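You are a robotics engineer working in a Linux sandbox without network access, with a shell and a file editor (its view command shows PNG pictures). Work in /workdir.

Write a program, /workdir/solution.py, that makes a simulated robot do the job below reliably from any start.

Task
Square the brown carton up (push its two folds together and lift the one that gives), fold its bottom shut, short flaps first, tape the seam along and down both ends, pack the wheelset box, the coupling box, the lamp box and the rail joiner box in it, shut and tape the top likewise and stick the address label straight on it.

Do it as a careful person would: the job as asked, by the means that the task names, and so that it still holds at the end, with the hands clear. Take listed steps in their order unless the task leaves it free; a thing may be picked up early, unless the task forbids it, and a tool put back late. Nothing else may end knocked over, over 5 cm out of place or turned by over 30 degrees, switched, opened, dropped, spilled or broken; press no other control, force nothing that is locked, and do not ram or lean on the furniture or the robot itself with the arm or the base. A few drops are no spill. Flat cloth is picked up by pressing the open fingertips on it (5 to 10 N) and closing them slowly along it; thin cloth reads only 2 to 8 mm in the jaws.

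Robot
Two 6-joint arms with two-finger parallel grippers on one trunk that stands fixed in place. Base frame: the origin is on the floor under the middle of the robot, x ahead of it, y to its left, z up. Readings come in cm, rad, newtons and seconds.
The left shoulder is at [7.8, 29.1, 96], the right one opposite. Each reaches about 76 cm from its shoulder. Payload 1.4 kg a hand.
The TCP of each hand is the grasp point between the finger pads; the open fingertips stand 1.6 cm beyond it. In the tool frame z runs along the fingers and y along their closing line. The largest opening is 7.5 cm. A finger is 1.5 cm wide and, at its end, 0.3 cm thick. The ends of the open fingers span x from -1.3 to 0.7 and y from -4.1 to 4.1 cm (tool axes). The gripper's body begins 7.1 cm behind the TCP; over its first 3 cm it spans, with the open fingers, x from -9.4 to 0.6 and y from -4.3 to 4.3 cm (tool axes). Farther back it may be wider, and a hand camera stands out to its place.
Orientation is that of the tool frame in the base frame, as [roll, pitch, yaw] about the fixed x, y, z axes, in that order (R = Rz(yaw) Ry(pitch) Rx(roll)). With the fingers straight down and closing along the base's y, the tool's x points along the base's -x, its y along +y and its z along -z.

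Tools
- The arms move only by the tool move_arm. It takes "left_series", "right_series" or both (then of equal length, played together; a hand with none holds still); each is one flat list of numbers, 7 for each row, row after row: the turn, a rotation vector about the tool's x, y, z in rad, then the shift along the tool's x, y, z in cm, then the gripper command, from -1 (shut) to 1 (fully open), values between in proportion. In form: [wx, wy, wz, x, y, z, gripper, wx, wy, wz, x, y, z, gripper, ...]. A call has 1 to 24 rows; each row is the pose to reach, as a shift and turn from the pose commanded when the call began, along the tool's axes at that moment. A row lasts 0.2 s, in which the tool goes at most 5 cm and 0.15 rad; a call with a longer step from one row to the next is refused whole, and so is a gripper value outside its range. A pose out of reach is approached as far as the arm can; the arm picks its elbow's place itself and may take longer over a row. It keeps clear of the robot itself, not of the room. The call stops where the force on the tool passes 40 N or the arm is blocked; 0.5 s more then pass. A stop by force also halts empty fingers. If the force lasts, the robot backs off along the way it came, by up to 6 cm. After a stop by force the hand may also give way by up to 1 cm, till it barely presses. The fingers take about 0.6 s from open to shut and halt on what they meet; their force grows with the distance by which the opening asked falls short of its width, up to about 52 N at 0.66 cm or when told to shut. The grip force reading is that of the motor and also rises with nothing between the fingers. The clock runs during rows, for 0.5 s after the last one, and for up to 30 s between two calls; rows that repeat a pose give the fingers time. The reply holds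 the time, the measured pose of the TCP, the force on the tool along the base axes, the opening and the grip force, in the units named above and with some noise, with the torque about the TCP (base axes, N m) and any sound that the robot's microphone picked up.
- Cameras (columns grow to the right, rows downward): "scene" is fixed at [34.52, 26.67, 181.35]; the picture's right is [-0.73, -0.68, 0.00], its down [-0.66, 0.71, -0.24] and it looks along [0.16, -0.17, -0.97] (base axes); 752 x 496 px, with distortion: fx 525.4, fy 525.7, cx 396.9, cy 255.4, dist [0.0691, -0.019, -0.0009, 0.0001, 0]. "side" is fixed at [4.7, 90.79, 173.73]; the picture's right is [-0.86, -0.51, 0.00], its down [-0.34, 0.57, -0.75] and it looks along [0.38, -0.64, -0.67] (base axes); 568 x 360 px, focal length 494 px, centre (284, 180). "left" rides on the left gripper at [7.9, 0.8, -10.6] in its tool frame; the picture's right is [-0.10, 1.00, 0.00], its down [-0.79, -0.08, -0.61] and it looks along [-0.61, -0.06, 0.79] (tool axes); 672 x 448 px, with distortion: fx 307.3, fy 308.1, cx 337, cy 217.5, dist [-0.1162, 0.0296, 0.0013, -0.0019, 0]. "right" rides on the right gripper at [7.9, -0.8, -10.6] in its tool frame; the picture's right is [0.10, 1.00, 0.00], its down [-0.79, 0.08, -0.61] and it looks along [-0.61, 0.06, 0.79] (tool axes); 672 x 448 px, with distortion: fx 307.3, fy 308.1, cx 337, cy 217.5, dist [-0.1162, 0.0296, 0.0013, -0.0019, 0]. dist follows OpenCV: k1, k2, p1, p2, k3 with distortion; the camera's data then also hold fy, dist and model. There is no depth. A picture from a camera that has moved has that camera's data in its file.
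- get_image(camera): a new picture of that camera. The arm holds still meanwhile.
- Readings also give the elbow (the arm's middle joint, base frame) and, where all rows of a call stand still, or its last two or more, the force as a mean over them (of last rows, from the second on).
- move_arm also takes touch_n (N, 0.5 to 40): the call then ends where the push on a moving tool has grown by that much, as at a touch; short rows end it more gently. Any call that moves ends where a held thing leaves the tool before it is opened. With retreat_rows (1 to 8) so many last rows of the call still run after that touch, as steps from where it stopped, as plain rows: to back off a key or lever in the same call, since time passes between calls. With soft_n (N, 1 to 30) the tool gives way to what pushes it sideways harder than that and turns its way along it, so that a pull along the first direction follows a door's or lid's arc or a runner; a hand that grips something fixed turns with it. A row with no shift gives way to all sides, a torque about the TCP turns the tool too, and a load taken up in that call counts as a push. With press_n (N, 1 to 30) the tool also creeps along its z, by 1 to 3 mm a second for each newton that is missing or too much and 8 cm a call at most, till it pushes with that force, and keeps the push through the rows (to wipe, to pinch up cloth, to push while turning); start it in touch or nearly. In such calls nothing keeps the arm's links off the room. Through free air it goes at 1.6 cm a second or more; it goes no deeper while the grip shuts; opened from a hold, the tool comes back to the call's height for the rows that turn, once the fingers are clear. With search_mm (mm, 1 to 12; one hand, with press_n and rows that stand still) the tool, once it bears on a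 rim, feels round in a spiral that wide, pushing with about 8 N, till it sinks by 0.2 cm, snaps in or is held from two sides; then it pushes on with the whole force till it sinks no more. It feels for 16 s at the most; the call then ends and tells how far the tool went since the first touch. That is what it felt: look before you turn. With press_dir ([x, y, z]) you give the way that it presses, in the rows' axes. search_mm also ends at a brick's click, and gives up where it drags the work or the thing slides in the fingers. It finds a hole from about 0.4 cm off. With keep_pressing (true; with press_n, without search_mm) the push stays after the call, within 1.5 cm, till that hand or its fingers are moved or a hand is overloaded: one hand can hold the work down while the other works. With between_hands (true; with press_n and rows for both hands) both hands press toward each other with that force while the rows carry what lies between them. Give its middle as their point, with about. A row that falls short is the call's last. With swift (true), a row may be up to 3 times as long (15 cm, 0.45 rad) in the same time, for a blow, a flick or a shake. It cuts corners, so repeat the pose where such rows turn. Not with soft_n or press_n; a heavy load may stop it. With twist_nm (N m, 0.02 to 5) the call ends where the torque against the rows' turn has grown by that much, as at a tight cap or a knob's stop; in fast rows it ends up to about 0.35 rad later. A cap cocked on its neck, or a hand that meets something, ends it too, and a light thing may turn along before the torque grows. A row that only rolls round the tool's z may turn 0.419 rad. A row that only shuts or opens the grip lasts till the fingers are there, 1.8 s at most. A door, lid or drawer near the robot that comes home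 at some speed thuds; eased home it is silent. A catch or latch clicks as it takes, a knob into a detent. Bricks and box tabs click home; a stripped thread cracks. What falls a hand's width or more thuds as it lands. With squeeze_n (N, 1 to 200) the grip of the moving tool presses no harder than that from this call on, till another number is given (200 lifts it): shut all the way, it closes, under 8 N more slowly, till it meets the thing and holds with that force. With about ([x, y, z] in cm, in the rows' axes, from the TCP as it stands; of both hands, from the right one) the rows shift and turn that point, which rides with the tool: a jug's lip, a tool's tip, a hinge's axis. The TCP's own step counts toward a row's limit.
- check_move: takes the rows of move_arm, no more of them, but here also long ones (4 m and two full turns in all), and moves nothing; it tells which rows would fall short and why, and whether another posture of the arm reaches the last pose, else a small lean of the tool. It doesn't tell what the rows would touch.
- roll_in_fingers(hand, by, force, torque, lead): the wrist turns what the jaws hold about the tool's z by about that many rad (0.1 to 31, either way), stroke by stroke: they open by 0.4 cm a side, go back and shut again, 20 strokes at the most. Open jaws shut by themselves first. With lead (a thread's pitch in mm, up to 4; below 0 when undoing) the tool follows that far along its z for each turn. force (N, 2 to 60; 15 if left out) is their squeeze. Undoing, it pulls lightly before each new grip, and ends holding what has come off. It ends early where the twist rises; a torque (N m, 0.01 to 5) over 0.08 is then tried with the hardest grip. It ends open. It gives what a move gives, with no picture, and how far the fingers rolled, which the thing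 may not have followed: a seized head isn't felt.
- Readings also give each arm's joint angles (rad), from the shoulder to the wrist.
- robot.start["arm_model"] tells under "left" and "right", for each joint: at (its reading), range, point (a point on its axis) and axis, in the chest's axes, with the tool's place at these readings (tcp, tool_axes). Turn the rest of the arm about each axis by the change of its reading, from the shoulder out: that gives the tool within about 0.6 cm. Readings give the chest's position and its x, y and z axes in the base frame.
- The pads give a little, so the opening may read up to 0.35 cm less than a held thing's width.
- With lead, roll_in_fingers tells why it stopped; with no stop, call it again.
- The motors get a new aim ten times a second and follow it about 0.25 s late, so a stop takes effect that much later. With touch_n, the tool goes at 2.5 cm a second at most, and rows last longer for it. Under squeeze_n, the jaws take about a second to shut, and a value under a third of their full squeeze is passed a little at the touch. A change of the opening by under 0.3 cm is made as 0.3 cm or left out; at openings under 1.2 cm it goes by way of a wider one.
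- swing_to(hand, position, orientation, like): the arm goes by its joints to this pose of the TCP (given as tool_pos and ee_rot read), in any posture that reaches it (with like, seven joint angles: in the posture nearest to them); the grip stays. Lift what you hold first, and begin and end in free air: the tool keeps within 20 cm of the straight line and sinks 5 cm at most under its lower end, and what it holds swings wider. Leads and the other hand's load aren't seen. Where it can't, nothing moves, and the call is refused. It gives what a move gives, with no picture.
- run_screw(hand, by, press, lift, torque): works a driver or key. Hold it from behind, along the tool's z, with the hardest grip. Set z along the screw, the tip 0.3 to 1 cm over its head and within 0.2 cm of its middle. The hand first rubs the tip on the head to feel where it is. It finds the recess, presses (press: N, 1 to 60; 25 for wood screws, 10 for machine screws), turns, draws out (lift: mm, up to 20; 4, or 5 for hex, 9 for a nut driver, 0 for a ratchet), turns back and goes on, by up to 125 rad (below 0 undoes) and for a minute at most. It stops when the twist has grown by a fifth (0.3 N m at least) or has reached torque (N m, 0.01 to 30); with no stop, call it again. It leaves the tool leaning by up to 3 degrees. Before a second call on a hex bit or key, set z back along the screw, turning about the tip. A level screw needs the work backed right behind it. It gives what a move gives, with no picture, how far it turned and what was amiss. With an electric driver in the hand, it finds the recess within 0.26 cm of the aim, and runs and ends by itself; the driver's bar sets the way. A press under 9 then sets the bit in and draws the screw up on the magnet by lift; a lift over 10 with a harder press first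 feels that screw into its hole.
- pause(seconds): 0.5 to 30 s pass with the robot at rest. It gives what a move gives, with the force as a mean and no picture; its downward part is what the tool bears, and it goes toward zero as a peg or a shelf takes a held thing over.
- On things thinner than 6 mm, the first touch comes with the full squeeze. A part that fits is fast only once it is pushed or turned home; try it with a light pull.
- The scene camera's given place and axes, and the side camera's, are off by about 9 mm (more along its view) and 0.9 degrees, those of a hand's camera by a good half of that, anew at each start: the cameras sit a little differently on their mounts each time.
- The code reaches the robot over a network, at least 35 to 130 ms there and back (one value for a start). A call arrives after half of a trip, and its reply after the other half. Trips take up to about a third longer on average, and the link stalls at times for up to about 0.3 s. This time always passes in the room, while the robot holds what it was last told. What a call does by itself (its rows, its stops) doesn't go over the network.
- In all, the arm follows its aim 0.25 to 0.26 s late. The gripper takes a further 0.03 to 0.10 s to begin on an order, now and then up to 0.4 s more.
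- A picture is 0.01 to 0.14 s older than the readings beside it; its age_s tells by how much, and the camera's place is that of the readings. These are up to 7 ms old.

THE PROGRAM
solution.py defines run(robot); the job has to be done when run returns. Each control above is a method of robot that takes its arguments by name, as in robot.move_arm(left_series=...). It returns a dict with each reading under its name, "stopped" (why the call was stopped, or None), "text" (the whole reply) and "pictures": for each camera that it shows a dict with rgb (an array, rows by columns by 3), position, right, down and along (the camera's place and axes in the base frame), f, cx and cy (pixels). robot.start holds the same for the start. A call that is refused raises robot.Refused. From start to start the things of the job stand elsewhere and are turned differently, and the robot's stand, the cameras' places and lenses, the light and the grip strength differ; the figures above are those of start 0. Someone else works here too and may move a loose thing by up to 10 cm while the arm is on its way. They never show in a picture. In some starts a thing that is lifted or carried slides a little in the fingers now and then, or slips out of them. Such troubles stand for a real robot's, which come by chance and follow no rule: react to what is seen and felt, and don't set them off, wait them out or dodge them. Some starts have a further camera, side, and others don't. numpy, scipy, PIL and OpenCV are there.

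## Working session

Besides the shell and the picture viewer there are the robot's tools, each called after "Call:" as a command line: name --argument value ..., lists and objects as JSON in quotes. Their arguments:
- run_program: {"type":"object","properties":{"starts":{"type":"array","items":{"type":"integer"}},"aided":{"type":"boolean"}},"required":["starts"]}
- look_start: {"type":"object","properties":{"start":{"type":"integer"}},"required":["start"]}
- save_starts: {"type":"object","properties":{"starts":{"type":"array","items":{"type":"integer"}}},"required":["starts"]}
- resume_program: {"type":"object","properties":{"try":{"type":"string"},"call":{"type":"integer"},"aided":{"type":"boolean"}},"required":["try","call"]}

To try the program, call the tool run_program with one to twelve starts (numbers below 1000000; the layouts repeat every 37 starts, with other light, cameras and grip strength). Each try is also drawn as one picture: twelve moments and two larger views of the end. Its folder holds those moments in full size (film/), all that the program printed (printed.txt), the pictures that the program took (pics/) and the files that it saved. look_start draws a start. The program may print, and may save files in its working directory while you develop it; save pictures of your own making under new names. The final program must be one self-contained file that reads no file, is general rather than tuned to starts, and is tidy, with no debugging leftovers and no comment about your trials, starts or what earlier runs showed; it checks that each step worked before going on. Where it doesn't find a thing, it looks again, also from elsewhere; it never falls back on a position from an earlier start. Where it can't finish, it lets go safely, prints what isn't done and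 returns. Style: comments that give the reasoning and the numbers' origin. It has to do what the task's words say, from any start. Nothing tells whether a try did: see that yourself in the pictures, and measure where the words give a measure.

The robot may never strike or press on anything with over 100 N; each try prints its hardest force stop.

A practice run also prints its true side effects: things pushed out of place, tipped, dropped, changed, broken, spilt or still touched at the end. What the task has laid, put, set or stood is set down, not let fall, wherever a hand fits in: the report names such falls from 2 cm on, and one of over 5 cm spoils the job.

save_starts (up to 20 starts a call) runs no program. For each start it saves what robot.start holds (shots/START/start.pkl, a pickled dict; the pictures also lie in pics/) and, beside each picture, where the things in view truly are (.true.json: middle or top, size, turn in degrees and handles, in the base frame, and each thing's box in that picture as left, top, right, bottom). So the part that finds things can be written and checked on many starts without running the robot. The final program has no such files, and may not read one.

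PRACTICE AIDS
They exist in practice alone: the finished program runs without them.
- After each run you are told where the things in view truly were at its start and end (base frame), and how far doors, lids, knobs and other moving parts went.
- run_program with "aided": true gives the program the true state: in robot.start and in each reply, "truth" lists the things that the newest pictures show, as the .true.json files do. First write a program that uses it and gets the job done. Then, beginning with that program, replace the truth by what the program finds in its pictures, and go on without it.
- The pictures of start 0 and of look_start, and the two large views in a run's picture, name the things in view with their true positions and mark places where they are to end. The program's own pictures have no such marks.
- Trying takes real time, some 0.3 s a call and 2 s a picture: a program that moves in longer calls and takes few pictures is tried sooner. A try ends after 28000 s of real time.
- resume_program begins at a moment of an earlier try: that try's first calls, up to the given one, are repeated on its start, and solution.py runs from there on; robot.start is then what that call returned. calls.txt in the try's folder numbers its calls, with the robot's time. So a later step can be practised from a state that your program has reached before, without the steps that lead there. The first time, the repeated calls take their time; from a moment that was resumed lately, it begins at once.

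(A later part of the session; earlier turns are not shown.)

Call:
run_program --starts '[3,92,93,94,96,98,99,102,103,104]' --aided true

```text
start 3: the program ran to its end; ended at 1726 s after 792 calls; force stops 0; side effects: none; picture: runs/098_start3/film.png
truly, at the start (base frame, cm): brown carton middle [44.9, 33.0, 80.2], turned -79.0 degrees; wheelset box middle [70.1, -20.5, 83.1], turned 165.0 degrees; brown carton inside top [41.0, 32.2, 87.6], turned -79.0 degrees; coupling box middle [72.7, -11.5, 82.6], turned 167.0 degrees; lamp box middle [60.2, -17.8, 82.8], turned 163.0 degrees; rail joiner box middle [62.9, -8.8, 82.7], turned 163.0 degrees; address label middle [50.1, -10.1, 88.9], turned 75.0 degrees; label feeder middle [47.6, -9.4, 85.1], turned 75.0 degrees; brown carton back bottom flap middle [39.6, 17.1, 81.1], turned to 0.0 degrees (shut 90.0, open 0.0); brown carton front bottom flap middle [36.8, 31.3, 80.2], turned to 0.0 degrees (shut 90.0, open 0.0); spares board middle [60.8, -13.0, 80.7], turned 75.0 degrees; brown carton left bottom flap middle [36.5, 34.6, 80.8], turned to 0.0 degrees (shut 90.0, open 0.0); brown carton back wall middle [47.7, 18.7, 81.1], turned to 178.0 degrees (shut 90.0, open 0.0); brown carton left wall middle [44.2, 36.2, 80.8], turned to 2.0 degrees (shut 90.0, open 0.0); brown carton back top flap middle [55.8, 20.4, 81.1], turned to 0.0 degrees (shut 90.0, open 0.0); brown carton front top flap middle [53.0, 34.6, 80.2], turned to 0.0 degrees (shut 90.0, open 0.0)
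truly, at the end (base frame, cm): brown carton middle [53.9, 25.6, 84.7], turned -85.0 degrees; wheelset box middle [49.9, 31.1, 82.4], turned 95.0 degrees; brown carton inside top [46.5, 25.0, 80.8], turned -85.0 degrees; coupling box middle [50.3, 20.3, 81.9], turned -84.0 degrees; lamp box middle [44.4, 29.4, 82.1], turned -86.0 degrees; rail joiner box middle [45.1, 19.8, 82.0], turned -86.0 degrees; address label middle [43.8, 24.6, 89.5], turned 6.0 degrees; brown carton left wall middle [45.6, 35.6, 84.7], turned to 89.8 degrees (shut 90.0, open 0.0); brown carton left top flap middle [45.9, 31.9, 88.9], turned to 89.9 degrees (shut 90.0, open 0.0); red tape gun middle [52.2, 54.0, 82.9], turned -3.0 degrees; brown carton back top flap middle [42.8, 24.7, 89.3], turned to 90.3 degrees (shut 90.0, open 0.0); brown carton left bottom flap middle [45.9, 31.9, 80.5], turned to 89.7 degrees (shut 90.0, open 0.0); brown carton back wall middle [39.1, 24.4, 84.7], turned to 90.2 degrees (shut 90.0, open 0.0); brown carton front top flap middle [50.2, 25.3, 89.3], turned to 90.2 degrees (shut 90.0, open 0.0); brown carton back bottom flap middle [42.8, 24.7, 80.2], turned to 90.0 degrees (shut 90.0, open 0.0); brown carton front bottom flap middle [50.2, 25.3, 80.2], turned to 90.0 degrees (shut 90.0, open 0.0)
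truly, parts that move: brown carton back bottom flap turns from 90 (shut) to 0 (open) degrees: 0 at the start, -0.5 to 90.3 on the way, 90 at the end; brown carton front bottom flap turns from 90 (shut) to 0 (open) degrees: 0 at the start, -0.2 to 90.3 on the way, 90 at the end; brown carton left bottom flap turns from 90 (shut) to 0 (open) degrees: 0 at the start, -0.6 to 136.6 on the way, 89.7 at the end; brown carton back wall turns from 90 (shut) to 0 (open) degrees: 178 at the start, 45 to 178 on the way, 90.2 at the end; brown carton left wall turns from 90 (shut) to 0 (open) degrees: 2 at the start, 2 to 135 on the way, 89.8 at the end; brown carton back top flap turns from 90 (shut) to 0 (open) degrees: 0 at the start, -3.3 to 90.3 on the way, 90.3 at the end; brown carton front top flap turns from 90 (shut) to 0 (open) degrees: 0 at the start, -0.2 to 90.3 on the way, 90.2 at the end; brown carton left top flap turns from 90 (shut) to 0 (open) degrees: 0 at the start, 0 to 129.8 on the way, 89.9 at the end
[9] ## drew 349 coupling box [ 72.7 -11.2] -14 -> [ 70.7 -16.9] -18 ease 0.2
[9] ## drew 360 coupling box [ 70.7 -16.9] -18 -> [ 68.3 -18.2] -19 ease 0.8
[10] ## drew 410 lamp box [ 60.2 -17.7] -18 -> [ 60.3 -17.6] -18 ease 0.1
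[10] ## drew 423 lamp box [ 60.3 -17.6] -18 -> [ 60.3 -17.6] -18 ease 0.2
[10] ## drew 437 lamp box [ 60.3 -17.6] -18 -> [ 60.4 -17.6] -18 ease 0.2
[10] the fingers missed the lamp box.
[11] ## drew 515 rail joiner box [63.1 -8.6] -18 -> [ 63.1 -17.3] -26 ease -0.3
[11] ## drew 529 rail joiner box [ 63.1 -17.3] -26 -> [ 61.7 -18.4] -27 ease 0.3
[16] ## label 759 (([ 0.1, -0.3]), (-1.9)) true (([-0.1, -0.2,  0.6]), -0.0, 14)
[16] ## label 792 (([ 0.1, -0.3]), (0.5)) true (([-0.1, -0.2, -0.1]), 0.9, 0)
[16] end call 792 t 1724.5 real 1815 s

start 92: the program ran to its end; ended at 1306 s after 618 calls; force stops 0; side effects: none; picture: runs/098_start92/film.png
truly, at the start (base frame, cm): wheelset box middle [45.0, -7.7, 83.1], turned 0.0 degrees; brown carton inside top [43.0, 30.4, 87.6], turned -92.0 degrees; coupling box middle [44.9, -17.1, 82.6], turned 2.0 degrees; lamp box middle [55.3, -7.7, 82.8], turned -2.0 degrees; rail joiner box middle [55.0, -17.1, 82.7], turned -2.0 degrees; address label middle [67.0, -12.5, 88.9], turned -90.0 degrees; brown carton back bottom flap middle [38.2, 16.1, 81.1], turned to 0.0 degrees (shut 90.0, open 0.0); brown carton front bottom flap middle [38.7, 30.6, 80.2], turned to 0.0 degrees (shut 90.0, open 0.0); spares board middle [56.0, -12.5, 80.7], turned -90.0 degrees; brown carton left bottom flap middle [39.2, 33.8, 80.8], turned to 0.0 degrees (shut 90.0, open 0.0); brown carton back wall middle [46.5, 15.8, 81.1], turned to 178.0 degrees (shut 90.0, open 0.0); brown carton left wall middle [47.1, 33.6, 80.8], turned to 2.0 degrees (shut 90.0, open 0.0); brown carton right wall middle [46.3, 12.5, 80.4], turned to 2.0 degrees (shut 90.0, open 0.0); brown carton back top flap middle [54.7, 15.5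, 81.1], turned to 0.0 degrees (shut 90.0, open 0.0); brown carton front top flap middle [55.2, 30.0, 80.2], turned to 0.0 degrees (shut 90.0, open 0.0); brown carton left top flap middle [55.0, 33.3, 80.8], turned to 0.0 degrees (shut 90.0, open 0.0)
truly, at the end (base frame, cm): brown carton middle [52.1, 11.1, 84.7], turned -114.0 degrees; wheelset box middle [50.1, 16.7, 82.4], turned 67.0 degrees; brown carton inside top [45.3, 14.2, 80.8], turned -114.0 degrees; coupling box middle [45.9, 7.8, 81.9], turned 68.0 degrees; lamp box middle [45.0, 19.1, 82.1], turned 68.0 degrees; rail joiner box middle [41.2, 9.9, 82.0], turned 68.0 degrees; address label middle [43.0, 15.5, 89.5], turned -24.0 degrees; red tape gun middle [51.7, 50.5, 82.9], turned 7.0 degrees; brown carton left wall middle [49.7, 23.9, 84.7], turned to 89.8 degrees (shut 90.0, open 0.0); brown carton left top flap middle [48.2, 20.6, 88.9], turned to 89.9 degrees (shut 90.0, open 0.0); brown carton back wall middle [38.5, 17.2, 84.7], turned to 90.2 degrees (shut 90.0, open 0.0); brown carton back top flap middle [41.9, 15.7, 89.3], turned to 90.2 degrees (shut 90.0, open 0.0); brown carton left bottom flap middle [48.2, 20.6, 80.5], turned to 89.7 degrees (shut 90.0, open 0.0)
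truly, parts that move: brown carton back bottom flap turns from 90 (shut) to 0 (open) degrees: 0 at the start, 0 to 90.3 on the way, 90 at the end; brown carton front bottom flap turns from 90 (shut) to 0 (open) degrees: 0 at the start, -0.6 to 90.3 on the way, 90 at the end; brown carton left bottom flap turns from 90 (shut) to 0 (open) degrees: 0 at the start, -1.1 to 136.1 on the way, 89.7 at the end; brown carton back wall turns from 90 (shut) to 0 (open) degrees: 178 at the start, 45 to 178 on the way, 90.2 at the end; brown carton left wall turns from 90 (shut) to 0 (open) degrees: 2 at the start, 2 to 135 on the way, 89.8 at the end; brown carton right wall turns from 90 (shut) to 0 (open) degrees: 2 at the start, 2 to 135 on the way, 89.8 at the end; brown carton back top flap turns from 90 (shut) to 0 (open) degrees: 0 at the start, -0.4 to 90.3 on the way, 90.2 at the end; brown carton front top flap turns from 90 (shut) to 0 (open) degrees: 0 at the start, 0 to 90.3 on the way, 90.2 at the end
[16] ## label 585 (([ 0.4, -0.3]), (-0.9)) true (([ 0.5, -0.3,  0.4]), 0.5, 0)
[16] ## label 618 (([ 0.4, -0.2]), (0.1)) true (([ 0.3, -0.2, -0.1]), 0.5, 0)
[16] end call 618 t 1305.3 real 1457 s

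start 93: the program ran to its end; ended at 1535 s after 688 calls; force stops 0; side effects: none; picture: runs/098_start93/film.png
truly, at the start (base frame, cm): brown carton middle [51.4, 27.1, 80.2], turned -85.0 degrees; wheelset box middle [54.4, -10.2, 83.1], turned -17.0 degrees; brown carton inside top [47.5, 26.7, 87.6], turned -85.0 degrees; coupling box middle [51.6, -19.1, 82.6], turned -15.0 degrees; lamp box middle [64.3, -13.2, 82.8], turned -19.0 degrees; rail joiner box middle [61.2, -22.1, 82.7], turned -19.0 degrees; address label middle [74.1, -21.2, 88.9], turned -107.0 degrees; brown carton back bottom flap middle [44.6, 11.9, 81.1], turned to 0.0 degrees (shut 90.0, open 0.0); spares board middle [63.5, -18.0, 80.7], turned -107.0 degrees; brown carton right bottom flap middle [45.3, 8.7, 80.4], turned to -0.0 degrees (shut 90.0, open 0.0); brown carton front bottom flap middle [43.2, 26.3, 80.2], turned to 0.0 degrees (shut 90.0, open 0.0); brown carton left bottom flap middle [43.3, 29.6, 80.8], turned to 0.0 degrees (shut 90.0, open 0.0); brown carton back wall middle [52.8, 12.7, 81.1], turned to 178.0 degrees (shut 90.0, open 0.0); brown carton right wall middle [53.1, 9.4, 80.4], turned to 2.0 degrees (shut 90.0, open 0.0); brown carton left wall middle [51.1, 30.4, 80.8], turned to 2.0 degrees (shut 90.0, open 0.0); label feeder middle [76.5, -22.0, 85.1], turned -107.0 degrees
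truly, at the end (base frame, cm): brown carton middle [54.9, 15.6, 84.7], turned -110.0 degrees; wheelset box middle [52.9, 21.5, 82.4], turned 71.0 degrees; brown carton inside top [47.9, 18.1, 80.8], turned -110.0 degrees; coupling box middle [49.6, 12.4, 81.9], turned -107.0 degrees; lamp box middle [47.6, 23.2, 82.1], turned 71.0 degrees; rail joiner box middle [44.4, 13.7, 82.0], turned -108.0 degrees; address label middle [45.5, 19.0, 89.5], turned -19.0 degrees; red tape gun middle [58.0, 50.0, 82.9], turned 3.0 degrees; brown carton left wall middle [51.5, 28.2, 84.7], turned to 89.9 degrees (shut 90.0, open 0.0); brown carton left top flap middle [50.3, 24.7, 88.9], turned to 89.9 degrees (shut 90.0, open 0.0); brown carton back wall middle [40.9, 20.6, 84.7], turned to 90.1 degrees (shut 90.0, open 0.0); brown carton back top flap middle [44.4, 19.4, 89.3], turned to 90.2 degrees (shut 90.0, open 0.0); brown carton left bottom flap middle [50.3, 24.7, 80.5], turned to 89.7 degrees (shut 90.0, open 0.0); brown carton back bottom flap middle [44.4, 19.4, 80.2], turned to 90.0 degrees (shut 90.0, open 0.0)
truly, parts that move: brown carton back bottom flap turns from 90 (shut) to 0 (open) degrees: 0 at the start, -1 to 90.3 on the way, 90 at the end; brown carton right bottom flap turns from 90 (shut) to 0 (open) degrees: -0 at the start, -2.8 to 136.3 on the way, 89.7 at the end; brown carton front bottom flap turns from 90 (shut) to 0 (open) degrees: 0 at the start, 0 to 90.3 on the way, 90 at the end; brown carton left bottom flap turns from 90 (shut) to 0 (open) degrees: 0 at the start, 0 to 135.6 on the way, 89.7 at the end; brown carton back wall turns from 90 (shut) to 0 (open) degrees: 178 at the start, 45 to 178 on the way, 90.1 at the end; brown carton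 right wall turns from 90 (shut) to 0 (open) degrees: 2 at the start, 2 to 135 on the way, 89.9 at the end; brown carton left wall turns from 90 (shut) to 0 (open) degrees: 2 at the start, 2 to 135 on the way, 89.9 at the end; brown carton front top flap turns from 90 (shut) to 0 (open) degrees: 0 at the start, -1.1 to 90.3 on the way, 90.2 at the end
[9] there is no way for the left hand to [50.  6. 86.].
[16] ## label 655 (([ 0. , -0.3]), (-0.4)) true (([ 0. , -0.1,  0.7]), 0.0, 9)
[16] ## label 688 (([ 0.2, -0.3]), (0.0)) true (([ 0.1, -0.1, -0.1]), 0.3, 0)
[16] end call 688 t 1532.7 real 1648 s

start 94: the program ran to its end; ended at 1402 s after 642 calls; force stops 0; side effects: none; picture: runs/098_start94/film.png
truly, at the start (base frame, cm): wheelset box middle [46.0, -22.9, 83.1], turned -3.0 degrees; brown carton inside top [41.2, 13.1, 87.6], turned -92.0 degrees; coupling box middle [45.4, -32.3, 82.6], turned -1.0 degrees; lamp box middle [56.3, -23.4, 82.8], turned -5.0 degrees; rail joiner box middle [55.5, -32.8, 82.7], turned -5.0 degrees; address label middle [67.7, -28.8, 88.9], turned -93.0 degrees; brown carton front bottom flap middle [36.9, 13.3, 80.2], turned to 0.0 degrees (shut 90.0, open 0.0); brown carton back bottom flap middle [36.4, -1.2, 81.1], turned to 0.0 degrees (shut 90.0, open 0.0); brown carton left bottom flap middle [37.4, 16.5, 80.8], turned to 0.0 degrees (shut 90.0, open 0.0); brown carton right bottom flap middle [36.7, -4.5, 80.4], turned to -0.0 degrees (shut 90.0, open 0.0); brown carton left wall middle [45.3, 16.2, 80.8], turned to 2.0 degrees (shut 90.0, open 0.0); brown carton back wall middle [44.6, -1.5, 81.1], turned to 178.0 degrees (shut 90.0, open 0.0); brown carton right wall middle [44.5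, -4.8, 80.4], turned to 2.0 degrees (shut 90.0, open 0.0); brown carton left top flap middle [53.1, 15.9, 80.8], turned to 0.0 degrees (shut 90.0, open 0.0); brown carton front top flap middle [53.4, 12.7, 80.2], turned to 0.0 degrees (shut 90.0, open 0.0); brown carton back top flap middle [52.9, -1.8, 81.1], turned to 0.0 degrees (shut 90.0, open 0.0)
truly, at the end (base frame, cm): brown carton middle [53.2, 11.1, 84.7], turned -112.0 degrees; wheelset box middle [51.5, 16.7, 82.4], turned 69.0 degrees; brown carton inside top [46.3, 13.9, 80.8], turned -112.0 degrees; lamp box middle [46.4, 19.0, 82.1], turned 69.0 degrees; rail joiner box middle [42.5, 9.6, 82.0], turned 68.0 degrees; address label middle [43.8, 14.7, 89.5], turned -21.0 degrees; red tape gun middle [50.6, 36.3, 82.9], turned 4.0 degrees; brown carton left wall middle [50.3, 23.8, 84.7], turned to 89.8 degrees (shut 90.0, open 0.0); brown carton left top flap middle [48.9, 20.4, 88.9], turned to 89.9 degrees (shut 90.0, open 0.0); ballast bowl middle [-2.0, 77.0, 83.4], turned -90.0 degrees; brown carton back wall middle [39.4, 16.7, 84.7], turned to 90.2 degrees (shut 90.0, open 0.0); brown carton back top flap middle [42.8, 15.3, 89.3], turned to 90.2 degrees (shut 90.0, open 0.0); spares board middle [56.7, -28.3, 80.7], turned -93.0 degrees; brown carton left bottom flap middle [48.9, 20.4, 80.5], turned to 89.7 degrees (shut 90.0, open 0.0)
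truly, parts that move: brown carton front bottom flap turns from 90 (shut) to 0 (open) degrees: 0 at the start, -2.3 to 90.3 on the way, 90 at the end; brown carton back bottom flap turns from 90 (shut) to 0 (open) degrees: 0 at the start, -0.3 to 90.3 on the way, 90 at the end; brown carton left bottom flap turns from 90 (shut) to 0 (open) degrees: 0 at the start, 0 to 136.7 on the way, 89.7 at the end; brown carton right bottom flap turns from 90 (shut) to 0 (open) degrees: -0 at the start, -0.8 to 136.3 on the way, 89.7 at the end; brown carton left wall turns from 90 (shut) to 0 (open) degrees: 2 at the start, 2 to 135 on the way, 89.8 at the end; brown carton back wall turns from 90 (shut) to 0 (open) degrees: 178 at the start, 45 to 178 on the way, 90.2 at the end; brown carton right wall turns from 90 (shut) to 0 (open) degrees: 2 at the start, 2 to 91 on the way, 89.8 at the end; brown carton left top flap turns from 90 (shut) to 0 (open) degrees: 0 at the start, 0 to 129.8 on the way, 89.9 at the end
[6] the tape wasn't cut.
[8] a move was stopped: stopped in row 4 (left hand): the held thing left the tool; .
[16] ## label 609 (([-0. , -0.1]), (-1.2)) true (([0.1, 0. , 0.5]), 0.9, 3)
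[16] ## label 642 (([-0. , -0.1]), (1.2)) true (([-0.1, -0. , -0.1]), 1.1, 0)
[16] end call 642 t 1400.1 real 1586 s

start 96: the program ran to its end; ended at 1318 s after 622 calls; force stops 0; side effects: none; picture: runs/098_start96/film.png
truly, at the start (base frame, cm): wheelset box middle [47.7, -13.0, 83.1], turned -1.0 degrees; brown carton inside top [44.4, 22.9, 87.6], turned -108.0 degrees; coupling box middle [47.5, -22.3, 82.6], turned 1.0 degrees; lamp box middle [58.0, -13.1, 82.8], turned -3.0 degrees; rail joiner box middle [57.6, -22.5, 82.7], turned -3.0 degrees; address label middle [69.6, -18.0, 88.9], turned -91.0 degrees; brown carton back bottom flap middle [35.8, 10.5, 81.1], turned to 0.0 degrees (shut 90.0, open 0.0); brown carton right bottom flap middle [35.1, 7.3, 80.4], turned to -0.0 degrees (shut 90.0, open 0.0); brown carton back wall middle [43.6, 7.9, 81.1], turned to 178.0 degrees (shut 90.0, open 0.0); brown carton right wall middle [42.6, 4.8, 80.4], turned to 2.0 degrees (shut 90.0, open 0.0); brown carton front bottom flap middle [40.3, 24.3, 80.2], turned to 0.0 degrees (shut 90.0, open 0.0); brown carton left bottom flap middle [41.7, 27.2, 80.8], turned to 0.0 degrees (shut 90.0, open 0.0); brown carton back top flap middle [51.4, 5.3, 81.1], turned to 0.0 degrees (shut 90.0, open 0.0); brown carton right top flap middle [50.0, 2.4, 80.4], turned to -0.0 degrees (shut 90.0, open 0.0); brown carton left wall middle [49.2, 24.8, 80.8], turned to 2.0 degrees (shut 90.0, open 0.0); brown carton front top flap middle [56.0, 19.1, 80.2], turned to 0.0 degrees (shut 90.0, open 0.0)
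truly, at the end (base frame, cm): brown carton middle [54.9, 13.3, 84.7], turned -112.0 degrees; wheelset box middle [53.0, 19.2, 82.4], turned 70.0 degrees; brown carton inside top [48.0, 16.1, 80.8], turned -112.0 degrees; coupling box middle [49.1, 10.1, 81.9], turned 69.0 degrees; lamp box middle [47.9, 21.2, 82.1], turned 68.0 degrees; rail joiner box middle [44.1, 11.8, 82.0], turned 68.0 degrees; address label middle [45.7, 16.9, 89.5], turned -22.0 degrees; red tape gun middle [51.5, 46.9, 82.9], turned -4.0 degrees; brown carton left wall middle [52.0, 26.0, 84.7], turned to 89.8 degrees (shut 90.0, open 0.0); brown carton left top flap middle [50.6, 22.6, 88.9], turned to 89.9 degrees (shut 90.0, open 0.0); brown carton back wall middle [41.1, 18.9, 84.7], turned to 90.2 degrees (shut 90.0, open 0.0); brown carton back top flap middle [44.5, 17.5, 89.3], turned to 90.2 degrees (shut 90.0, open 0.0); brown carton left bottom flap middle [50.6, 22.6, 80.5], turned to 89.7 degrees (shut 90.0, open 0.0)
truly, parts that move: brown carton back bottom flap turns from 90 (shut) to 0 (open) degrees: 0 at the start, -0.8 to 90.3 on the way, 90 at the end; brown carton right bottom flap turns from 90 (shut) to 0 (open) degrees: -0 at the start, -1 to 136.2 on the way, 89.7 at the end; brown carton back wall turns from 90 (shut) to 0 (open) degrees: 178 at the start, 45 to 178 on the way, 90.2 at the end; brown carton right wall turns from 90 (shut) to 0 (open) degrees: 2 at the start, 2 to 135 on the way, 89.8 at the end; brown carton front bottom flap turns from 90 (shut) to 0 (open) degrees: 0 at the start, -0.3 to 90.3 on the way, 90 at the end; brown carton left bottom flap turns from 90 (shut) to 0 (open) degrees: 0 at the start, -0.5 to 136.6 on the way, 89.7 at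 the end; brown carton back top flap turns from 90 (shut) to 0 (open) degrees: 0 at the start, 0 to 90.3 on the way, 90.2 at the end; brown carton right top flap turns from 90 (shut) to 0 (open) degrees: -0 at the start, -0.2 to 136.5 on the way, 89.9 at the end
[16] ## label 589 (([-0.2, -0.5]), (0.0)) true (([-0.3, -0.3,  0.5]), -0.7, 1)
[16] ## label 622 (([-0.1, -0.6]), (-0.4)) true (([-0.2, -0.3, -0.1]), 0.3, 0)
[16] end call 622 t 1317.2 real 1480 s

start 98: the program ran to its end; ended at 1474 s after 670 calls; force stops 0; side effects: none; picture: runs/098_start98/film.png
truly, at the start (base frame, cm): brown carton middle [43.0, 10.5, 80.2], turned -90.0 degrees; wheelset box middle [40.0, -22.7, 83.1], turned 0.0 degrees; brown carton inside top [39.0, 10.5, 87.6], turned -90.0 degrees; coupling box middle [39.9, -32.1, 82.6], turned 2.0 degrees; lamp box middle [50.3, -22.7, 82.8], turned -2.0 degrees; rail joiner box middle [50.0, -32.1, 82.7], turned -2.0 degrees; address label middle [62.0, -27.5, 88.9], turned -90.0 degrees; red tape gun middle [46.0, 32.5, 82.9], turned 0.0 degrees; brown carton left bottom flap middle [35.1, 13.8, 80.8], turned to 0.0 degrees (shut 90.0, open 0.0); brown carton left wall middle [43.0, 13.8, 80.8], turned to 2.0 degrees (shut 90.0, open 0.0); brown carton front bottom flap middle [34.7, 10.5, 80.2], turned to 0.0 degrees (shut 90.0, open 0.0); brown carton left top flap middle [50.9, 13.8, 80.8], turned to 0.0 degrees (shut 90.0, open 0.0); brown carton front top flap middle [51.3, 10.5, 80.2], turned to 0.0 degrees (shut 90.0, open 0.0); brown carton back bottom flap middle [34.7, -4.0, 81.1], turned to 0.0 degrees (shut 90.0, open 0.0); spares board middle [51.0, -27.5, 80.7], turned -90.0 degrees;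 brown carton back wall middle [43.0, -4.0, 81.1], turned to 178.0 degrees (shut 90.0, open 0.0)
truly, at the end (base frame, cm): brown carton middle [52.8, 11.5, 84.7], turned -111.0 degrees; wheelset box middle [50.7, 17.4, 82.4], turned 71.0 degrees; brown carton inside top [45.9, 14.1, 80.8], turned -111.0 degrees; coupling box middle [47.2, 8.3, 81.9], turned 71.0 degrees; lamp box middle [45.6, 19.5, 82.1], turned 70.0 degrees; rail joiner box middle [42.1, 10.1, 82.0], turned 71.0 degrees; address label middle [43.6, 15.7, 89.5], turned -20.0 degrees; red tape gun middle [45.2, 33.0, 82.9], turned 0.0 degrees; brown carton left wall middle [49.7, 24.1, 84.7], turned to 89.9 degrees (shut 90.0, open 0.0); spares board middle [51.0, -27.5, 80.7], turned -90.0 degrees; brown carton left top flap middle [48.4, 20.7, 88.9], turned to 89.9 degrees (shut 90.0, open 0.0); brown carton back wall middle [38.9, 16.8, 84.7], turned to 90.1 degrees (shut 90.0, open 0.0); brown carton back top flap middle [42.4, 15.5, 89.3], turned to 90.2 degrees (shut 90.0, open 0.0); brown carton left bottom flap middle [48.4, 20.7, 80.5], turned to 89.7 degrees (shut 90.0, open 0.0)
truly, parts that move: brown carton left bottom flap turns from 90 (shut) to 0 (open) degrees: 0 at the start, -0.3 to 136.4 on the way, 89.7 at the end; brown carton left wall turns from 90 (shut) to 0 (open) degrees: 2 at the start, 2 to 135 on the way, 89.9 at the end; brown carton front bottom flap turns from 90 (shut) to 0 (open) degrees: 0 at the start, -1 to 90.3 on the way, 90 at the end; brown carton left top flap turns from 90 (shut) to 0 (open) degrees: 0 at the start, 0 to 129.8 on the way, 89.9 at the end; brown carton front top flap turns from 90 (shut) to 0 (open) degrees: 0 at the start, 0 to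 90.3 on the way, 90.2 at the end; brown carton back bottom flap turns from 90 (shut) to 0 (open) degrees: 0 at the start, 0 to 90.3 on the way, 90 at the end; brown carton back wall turns from 90 (shut) to 0 (open) degrees: 178 at the start, 45 to 178 on the way, 90.1 at the end; brown carton back top flap turns from 90 (shut) to 0 (open) degrees: 0 at the start, -1.3 to 90.3 on the way, 90.2 at the end
[9] nothing was felt where it should be.
[16] ## label 636 (([ 0.7, -0.2]), (-0.6)) true (([ 0.8, -0.3,  0.5]), 0.2, 1)
[16] ## label 670 (([ 0.7, -0.3]), (-0.1)) true (([ 0.7, -0.3, -0.1]), 0.2, 0)
[16] end call 670 t 1472.1 real 1646 s

start 99: the program ran to its end; ended at 1532 s after 721 calls; force stops 0; side effects: none; picture: runs/098_start99/film.png
truly, at the start (base frame, cm): brown carton middle [50.3, 10.7, 80.2], turned -99.0 degrees; wheelset box middle [52.0, -22.9, 83.1], turned 0.0 degrees; brown carton inside top [46.4, 11.3, 87.6], turned -99.0 degrees; coupling box middle [51.9, -32.3, 82.6], turned 2.0 degrees; lamp box middle [62.3, -23.0, 82.8], turned -2.0 degrees; rail joiner box middle [62.0, -32.4, 82.7], turned -2.0 degrees; address label middle [74.0, -27.8, 88.9], turned -90.0 degrees; brown carton left bottom flap middle [43.0, 15.1, 80.8], turned to 0.0 degrees (shut 90.0, open 0.0); brown carton front bottom flap middle [42.2, 11.9, 80.2], turned to 0.0 degrees (shut 90.0, open 0.0); brown carton left wall middle [50.8, 13.9, 80.8], turned to 2.0 degrees (shut 90.0, open 0.0); red tape gun middle [56.4, 31.2, 82.9], turned 0.0 degrees; brown carton left top flap middle [58.6, 12.8, 80.8], turned to 0.0 degrees (shut 90.0, open 0.0); brown carton back bottom flap middle [40.0, -2.4, 81.1], turned to 0.0 degrees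 (shut 90.0, open 0.0); brown carton front top flap middle [58.5, 9.5, 80.2], turned to 0.0 degrees (shut 90.0, open 0.0); brown carton right bottom flap middle [39.9, -5.7, 80.4], turned to -0.0 degrees (shut 90.0, open 0.0); brown carton back wall middle [48.2, -3.6, 81.1], turned to 178.0 degrees (shut 90.0, open 0.0)
truly, at the end (base frame, cm): brown carton middle [56.2, 8.2, 84.7], turned -109.0 degrees; wheelset box middle [54.2, 14.0, 82.4], turned 71.0 degrees; brown carton inside top [49.2, 10.6, 80.8], turned -109.0 degrees; coupling box middle [50.6, 4.7, 81.9], turned 73.0 degrees; lamp box middle [48.9, 15.6, 82.1], turned 72.0 degrees; rail joiner box middle [45.6, 6.1, 82.0], turned 72.0 degrees; address label middle [46.5, 12.0, 89.5], turned -19.0 degrees; ballast bowl middle [3.0, 77.0, 83.4], turned -90.0 degrees; red tape gun middle [56.6, 31.6, 82.9], turned 0.0 degrees; brown carton left wall middle [52.7, 20.7, 84.7], turned to 89.8 degrees (shut 90.0, open 0.0)
truly, parts that move: brown carton left bottom flap turns from 90 (shut) to 0 (open) degrees: 0 at the start, -0.4 to 136.5 on the way, 89.7 at the end; brown carton front bottom flap turns from 90 (shut) to 0 (open) degrees: 0 at the start, -2.9 to 90.3 on the way, 90 at the end; brown carton left wall turns from 90 (shut) to 0 (open) degrees: 2 at the start, 2 to 135 on the way, 89.8 at the end; brown carton left top flap turns from 90 (shut) to 0 (open) degrees: 0 at the start, 0 to 129.8 on the way, 89.9 at the end; brown carton back bottom flap turns from 90 (shut) to 0 (open) degrees: 0 at the start, -0.4 to 90.3 on the way, 90 at the end; brown carton front top flap turns from 90 (shut) to 0 (open) degrees: 0 at the start, -0.4 to 90.3 on the way, 90.2 at the end; brown carton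 right bottom flap turns from 90 (shut) to 0 (open) degrees: -0 at the start, -0.5 to 135.5 on the way, 89.7 at the end; brown carton back wall turns from 90 (shut) to 0 (open) degrees: 178 at the start, 45 to 178 on the way, 90.2 at the end
[8] a move was stopped: stopped in row 4 (left hand): the held thing left the tool; .
[8] ## find_gun 308: ev 110 [53.  53.6 82.5] ypr [89 -1  0] | true [53.2 53.  82.4] ypr [87  0  0] off 0.6 cm 2 deg
[8] ## carry 311 grip [3.5 0.  1.3] [ 0.  0. -1.] width 2.19
[8] ## find_gun 322: ev 77 [44.9 61.3 82.8] ypr [110  -5  -2] | true [45.3 60.4 82.4] ypr [108   0   0] off 1.0 cm 6 deg
[9] a move was stopped: stopped in row 5 (left hand): the held thing left the tool; .
[9] ## drew 407 coupling box [47.4 11.5] -13 -> [45.  6.] -14 ease 1.0
[16] ## label 688 (([0.6, 0.1]), (-0.2)) true (([0.6, 0.1, 0.5]), 0.6, 1)
[16] ## label 721 (([0.6, 0.2]), (0.1)) true (([ 0.6,  0.2, -0.1]), -0.1, 0)
[16] end call 721 t 1530.5 real 1663 s

start 102: the program ran to its end; ended at 1317 s after 631 calls; force stops 0; side effects: none; picture: runs/098_start102/film.png
truly, at the start (base frame, cm): wheelset box middle [50.0, -7.7, 83.1], turned 0.0 degrees; brown carton inside top [44.8, 25.1, 87.6], turned -80.0 degrees; coupling box middle [49.9, -17.1, 82.6], turned 2.0 degrees; lamp box middle [60.3, -7.7, 82.8], turned -2.0 degrees; rail joiner box middle [60.0, -17.1, 82.7], turned -2.0 degrees; address label middle [72.0, -12.5, 88.9], turned -90.0 degrees; brown carton front bottom flap middle [40.5, 24.4, 80.2], turned to 0.0 degrees (shut 90.0, open 0.0); brown carton back bottom flap middle [43.0, 10.1, 81.1], turned to 0.0 degrees (shut 90.0, open 0.0); brown carton left bottom flap middle [40.4, 27.6, 80.8], turned to 0.0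 degrees (shut 90.0, open 0.0); brown carton right bottom flap middle [43.9, 6.9, 80.4], turned to -0.0 degrees (shut 90.0, open 0.0); brown carton left wall middle [48.1, 29.0, 80.8], turned to 2.0 degrees (shut 90.0, open 0.0); brown carton back wall middle [51.1, 11.5, 81.1], turned to 178.0 degrees (shut 90.0, open 0.0); brown carton right wall middle [51.7, 8.2, 80.4], turned to 2.0 degrees (shut 90.0, open 0.0); brown carton left top flap middle [55.9, 30.3, 80.8], turned to 0.0 degrees (shut 90.0, open 0.0); brown carton front top flap middle [56.8, 27.2, 80.2], turned to 0.0 degrees (shut 90.0, open 0.0); brown carton back top flap middle [59.3, 12.9, 81.1], turned to 0.0 degrees (shut 90.0, open 0.0)
truly, at the end (base frame, cm): brown carton middle [54.6, 11.2, 84.7], turned -114.0 degrees; wheelset box middle [52.6, 17.0, 82.4], turned 67.0 degrees; brown carton inside top [47.8, 14.2, 80.8], turned -114.0 degrees; coupling box middle [48.8, 8.7, 81.9], turned -114.0 degrees; lamp box middle [47.7, 19.2, 82.1], turned 66.0 degrees; rail joiner box middle [44.1, 10.9, 82.0], turned -113.0 degrees; address label middle [45.4, 15.6, 89.5], turned -25.0 degrees; red tape gun middle [55.7, 49.2, 82.9], turned 2.0 degrees; brown carton left wall middle [52.0, 24.0, 84.7], turned to 89.8 degrees (shut 90.0, open 0.0); brown carton left top flap middle [50.6, 20.6, 88.9], turned to 89.9 degrees (shut 90.0, open 0.0); brown carton back wall middle [40.9, 17.2, 84.7], turned to 90.2 degrees (shut 90.0, open 0.0); brown carton back top flap middle [44.3, 15.7, 89.3], turned to 90.2 degrees (shut 90.0, open 0.0)
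truly, parts that move: brown carton front bottom flap turns from 90 (shut) to 0 (open) degrees: 0 at the start, -0.1 to 90.3 on the way, 90 at the end; brown carton back bottom flap turns from 90 (shut) to 0 (open) degrees: 0 at the start, -0.4 to 90.3 on the way, 90 at the end; brown carton left bottom flap turns from 90 (shut) to 0 (open) degrees: 0 at the start, -0.3 to 136.1 on the way, 89.7 at the end; brown carton right bottom flap turns from 90 (shut) to 0 (open) degrees: -0 at the start, -1.4 to 136.1 on the way, 89.7 at the end; brown carton left wall turns from 90 (shut) to 0 (open) degrees: 2 at the start, 2 to 135 on the way, 89.8 at the end; brown carton back wall turns from 90 (shut) to 0 (open) degrees: 178 at the start, 45 to 178 on the way, 90.2 at the end; brown carton right wall turns from 90 (shut) to 0 (open) degrees: 2 at the start, 2 to 135 on the way, 89.8 at the end; brown carton left top flap turns from 90 (shut) to 0 (open) degrees: 0 at the start, 0 to 129.8 on the way, 89.9 at the end
[16] ## label 598 (([ 0.3, -0.2]), (-0.4)) true (([ 0.2, -0. ,  0.6]), -0.8, 5)
[16] ## label 631 (([ 0.2, -0.3]), (-0.6)) true (([ 0.1,  0. , -0.1]), -0.8, 0)
[16] end call 631 t 1315.8 real 1486 s

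start 103: the program ran to its end; ended at 1329 s after 626 calls; force stops 0; side effects: none; picture: runs/098_start103/film.png
truly, at the start (base frame, cm): brown carton middle [50.0, 12.7, 80.2], turned -91.0 degrees; wheelset box middle [45.0, -17.7, 83.1], turned 0.0 degrees; brown carton inside top [46.0, 12.7, 87.6], turned -91.0 degrees; coupling box middle [44.9, -27.1, 82.6], turned 2.0 degrees; lamp box middle [55.3, -17.7, 82.8], turned -2.0 degrees; rail joiner box middle [55.0, -27.1, 82.7], turned -2.0 degrees; address label middle [67.0, -22.5, 88.9], turned -90.0 degrees; brown carton left bottom flap middle [42.2, 16.1, 80.8], turned to 0.0 degrees (shut 90.0, open 0.0); brown carton front bottom flap middle [41.7, 12.8, 80.2], turned to 0.0 degrees (shut 90.0, open 0.0); brown carton left wall middle [50.0, 15.9, 80.8], turned to 2.0 degrees (shut 90.0, open 0.0); red tape gun middle [51.6, 41.4, 82.9], turned -7.0 degrees; brown carton left top flap middle [57.9, 15.8, 80.8], turned to 0.0 degrees (shut 90.0, open 0.0); brown carton front top flap middle [58.2, 12.5, 80.2], turned to 0.0 degrees (shut 90.0, open 0.0); brown carton back bottom flap middle [41.4, -1.7, 81.1], turned to 0.0 degrees (shut 90.0, open 0.0); brown carton right bottom flap middle [41.7, -4.9, 80.4], turned to -0.0 degrees (shut 90.0, open 0.0); brown carton back wall middle [49.7, -1.8, 81.1], turned to 178.0 degrees (shut 90.0, open 0.0)
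truly, at the end (base frame, cm): brown carton middle [52.5, 11.6, 84.7], turned -111.0 degrees; wheelset box middle [50.4, 17.2, 82.4], turned 71.0 degrees; brown carton inside top [45.5, 14.2, 80.8], turned -111.0 degrees; coupling box middle [47.3, 8.3, 81.9], turned 72.0 degrees; lamp box middle [45.2, 19.1, 82.1], turned 71.0 degrees; rail joiner box middle [41.9, 9.8, 82.0], turned 71.0 degrees; address label middle [42.9, 15.3, 89.5], turned -20.0 degrees; red tape gun middle [51.9, 42.6, 82.9], turned -7.0 degrees; brown carton left wall middle [49.3, 24.2, 84.7], turned to 89.8 degrees (shut 90.0, open 0.0); brown carton left top flap middle [48.0, 20.7, 88.9], turned to 89.9 degrees (shut 90.0, open 0.0); brown carton back wall middle [38.5, 16.8, 84.7], turned to 90.2 degrees (shut 90.0, open 0.0); brown carton back top flap middle [42.0, 15.5, 89.3], turned to 90.2 degrees (shut 90.0, open 0.0); brown carton left bottom flap middle [48.0, 20.7, 80.5], turned to 89.7 degrees (shut 90.0, open 0.0)
truly, parts that move: brown carton left bottom flap turns from 90 (shut) to 0 (open) degrees: 0 at the start, -0.3 to 135.7 on the way, 89.7 at the end; brown carton front bottom flap turns from 90 (shut) to 0 (open) degrees: 0 at the start, -1.2 to 90.3 on the way, 90 at the end; brown carton left wall turns from 90 (shut) to 0 (open) degrees: 2 at the start, 2 to 135 on the way, 89.8 at the end; brown carton left top flap turns from 90 (shut) to 0 (open) degrees: 0 at the start, 0 to 129.9 on the way, 89.9 at the end; brown carton front top flap turns from 90 (shut) to 0 (open) degrees: 0 at the start, -0.4 to 90.3 on the way, 90.2 at the end; brown carton back bottom flap turns from 90 (shut) to 0 (open) degrees: 0 at the start, -0.1 to 90.3 on the way, 90 at the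 end; brown carton right bottom flap turns from 90 (shut) to 0 (open) degrees: -0 at the start, -1.5 to 136 on the way, 89.7 at the end; brown carton back wall turns from 90 (shut) to 0 (open) degrees: 178 at the start, 45 to 178 on the way, 90.2 at the end
[16] ## label 594 (([ 0.5, -0.2]), (0.9)) true (([ 0.3, -0.1,  0.5]), 0.5, 1)
[16] ## label 626 (([ 0.5, -0.3]), (0.4)) true (([ 0.2, -0.1, -0.1]), 0.9, 0)
[16] end call 626 t 1327.4 real 1485 s

start 104: the program ran to its end; ended at 1389 s after 641 calls; force stops 0; side effects: none; picture: runs/098_start104/film.png
truly, at the start (base frame, cm): brown carton middle [45.5, 17.5, 80.2], turned -86.0 degrees; wheelset box middle [40.0, -12.7, 83.1], turned 0.0 degrees; brown carton inside top [41.6, 17.2, 87.6], turned -86.0 degrees; coupling box middle [39.9, -22.1, 82.6], turned 2.0 degrees; lamp box middle [50.3, -12.7, 82.8], turned -2.0 degrees; rail joiner box middle [50.0, -22.1, 82.7], turned -2.0 degrees; address label middle [62.0, -17.5, 88.9], turned -90.0 degrees; brown carton back bottom flap middle [38.3, 2.5, 81.1], turned to 0.0 degrees (shut 90.0, open 0.0); brown carton front bottom flap middle [37.3, 16.9, 80.2], turned to 0.0 degrees (shut 90.0, open 0.0); brown carton left bottom flap middle [37.5, 20.2, 80.8], turned to 0.0 degrees (shut 90.0, open 0.0); brown carton back wall middle [46.6, 3.1, 81.1], turned to 178.0 degrees (shut 90.0, open 0.0); brown carton left wall middle [45.3, 20.8, 80.8], turned to 2.0 degrees (shut 90.0, open 0.0); brown carton back top flap middle [54.8, 3.7, 81.1], turned to 0.0 degrees (shut 90.0, open 0.0); brown carton left top flap middle [53.1, 21.4, 80.8], turned to 0.0 degrees (shut 90.0, open 0.0); brown carton front top flap middle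 [53.8, 18.1, 80.2], turned to 0.0 degrees (shut 90.0, open 0.0); brown carton right top flap middle [54.7, 0.4, 80.4], turned to -0.0 degrees (shut 90.0, open 0.0)
truly, at the end (base frame, cm): brown carton middle [55.2, 13.6, 84.7], turned -113.0 degrees; wheelset box middle [53.5, 19.6, 82.4], turned 69.0 degrees; brown carton inside top [48.4, 16.5, 80.8], turned -113.0 degrees; coupling box middle [49.6, 10.8, 81.9], turned 69.0 degrees; lamp box middle [48.2, 21.9, 82.1], turned 68.0 degrees; rail joiner box middle [44.5, 12.4, 82.0], turned 69.0 degrees; address label middle [45.7, 17.4, 89.5], turned -23.0 degrees; red tape gun middle [46.8, 46.5, 82.9], turned -7.0 degrees; brown carton left wall middle [52.5, 26.3, 84.7], turned to 89.8 degrees (shut 90.0, open 0.0); brown carton left top flap middle [51.1, 22.9, 88.9], turned to 89.9 degrees (shut 90.0, open 0.0); brown carton back wall middle [41.5, 19.4, 84.7], turned to 90.2 degrees (shut 90.0, open 0.0); brown carton back top flap middle [44.9, 17.9, 89.3], turned to 90.2 degrees (shut 90.0, open 0.0); brown carton left bottom flap middle [51.1, 22.9, 80.5], turned to 89.7 degrees (shut 90.0, open 0.0)
truly, parts that move: brown carton back bottom flap turns from 90 (shut) to 0 (open) degrees: 0 at the start, -0.3 to 90.3 on the way, 90 at the end; brown carton front bottom flap turns from 90 (shut) to 0 (open) degrees: 0 at the start, -2.1 to 90.3 on the way, 90 at the end; brown carton left bottom flap turns from 90 (shut) to 0 (open) degrees: 0 at the start, 0 to 136.3 on the way, 89.7 at the end; brown carton back wall turns from 90 (shut) to 0 (open) degrees: 178 at the start, 45 to 178 on the way, 90.2 at the end; brown carton left wall turns from 90 (shut) to 0 (open) degrees: 2 at the start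, 2 to 135 on the way, 89.8 at the end; brown carton back top flap turns from 90 (shut) to 0 (open) degrees: 0 at the start, -0.2 to 90.3 on the way, 90.2 at the end; brown carton left top flap turns from 90 (shut) to 0 (open) degrees: 0 at the start, 0 to 129.8 on the way, 89.9 at the end; brown carton front top flap turns from 90 (shut) to 0 (open) degrees: 0 at the start, 0 to 90.3 on the way, 90.2 at the end
[12] a short flap stands up again.
[16] ## label 608 (([-0.2, -0.1]), (-0.1)) true (([ 0.2, -0.1,  0.6]), -0.6, 4)
[16] ## label 641 (([ 0. , -0.2]), (-1.1)) true (([ 0.1, -0.1, -0.1]), -0.6, 0)
[16] end call 641 t 1388.3 real 1567 s
```

```bash
cd /workdir && ls && wc -l core.py src/*.py && ls runs | tail -15
```

```text
__pycache__
aik.py
build.py
ck
ckl.py
core.py
crop.py
d0.txt
d1.txt
dev.py
dry0.txt
dry1.txt
e.py
e1.py
e2.py
ed.py
fake.py
fitk.py
geo.py
gt.pkl
kin.py
last.sh
layouts.pkl
lib.py
model.pkl
mont.py
p1.py
p2.py
p3.py
p4.py
p5.py
pics
plan.py
r1.py
reach1.py
reach2.py
reach3.py
reach4.py
reach5.py
runs
s1.py
s2.py
s3.py
s4.py
s5.py
s6.py
shots
solution.py
solution_dev.py
src
src_083
src_092
src_bak_ctx7
start0
states
steps.py
t1.py
t_ba.py
t_ba2.py
t_ba3.py
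t_bar.py
t_bc.py
t_body.py
t_body2.py
t_bs.py
t_bs2.py
t_bx.py
t_cal.py
t_cal2.py
t_cal3.py
t_cf.py
t_cf2.py
t_cf3.py
t_cf4.py
t_col.py
t_db.py
t_dbg.py
t_depth.py
t_dist.py
t_far.py
t_fetch.py
t_find.py
t_fl.py
t_flat.py
t_go.py
t_go2.py
t_go3.py
t_gt.py
t_gt2.py
t_hand.py
t_lab.py
t_lab2.py
t_lay.py
t_lim.py
t_map.py
t_mem.py
t_mv.py
t_ov.py
t_path.py
t_pb.py
t_pk.py
t_pk2.py
t_pose.py
t_pose2.py
t_pose3.py
t_r1.py
t_rect.py
t_rev.py
t_rf.py
t_rf2.py
t_rf3.py
t_rip.py
t_rip2.py
t_rol.py
t_scan.py
t_sf.py
t_sh.py
t_sh2.py
t_show.py
t_slip.py
t_static.py
t_su.py
t_tab.py
t_w.py
t_x.py
tab.py
tab2.py
tab3.py
tab4.py
tops.py
tr.py
util.py
v
vis.py
x1.py
x2.py
x3.py
x4.py
x5.py
x6.py
x7.py
x8.py
x9.py
  2708 core.py
   144 src/a_base.py
   173 src/b_arm.py
   283 src/c_rig.py
   423 src/d_vision.py
   121 src/e_calib.py
   150 src/e_gun.py
  1414 src/f_job.py
  5416 total
097_start87
097_start88
097_start89
097_start90
097_start91
098_start102
098_start103
098_start104
098_start3
098_start92
098_start93
098_start94
098_start96
098_start98
098_start99
```

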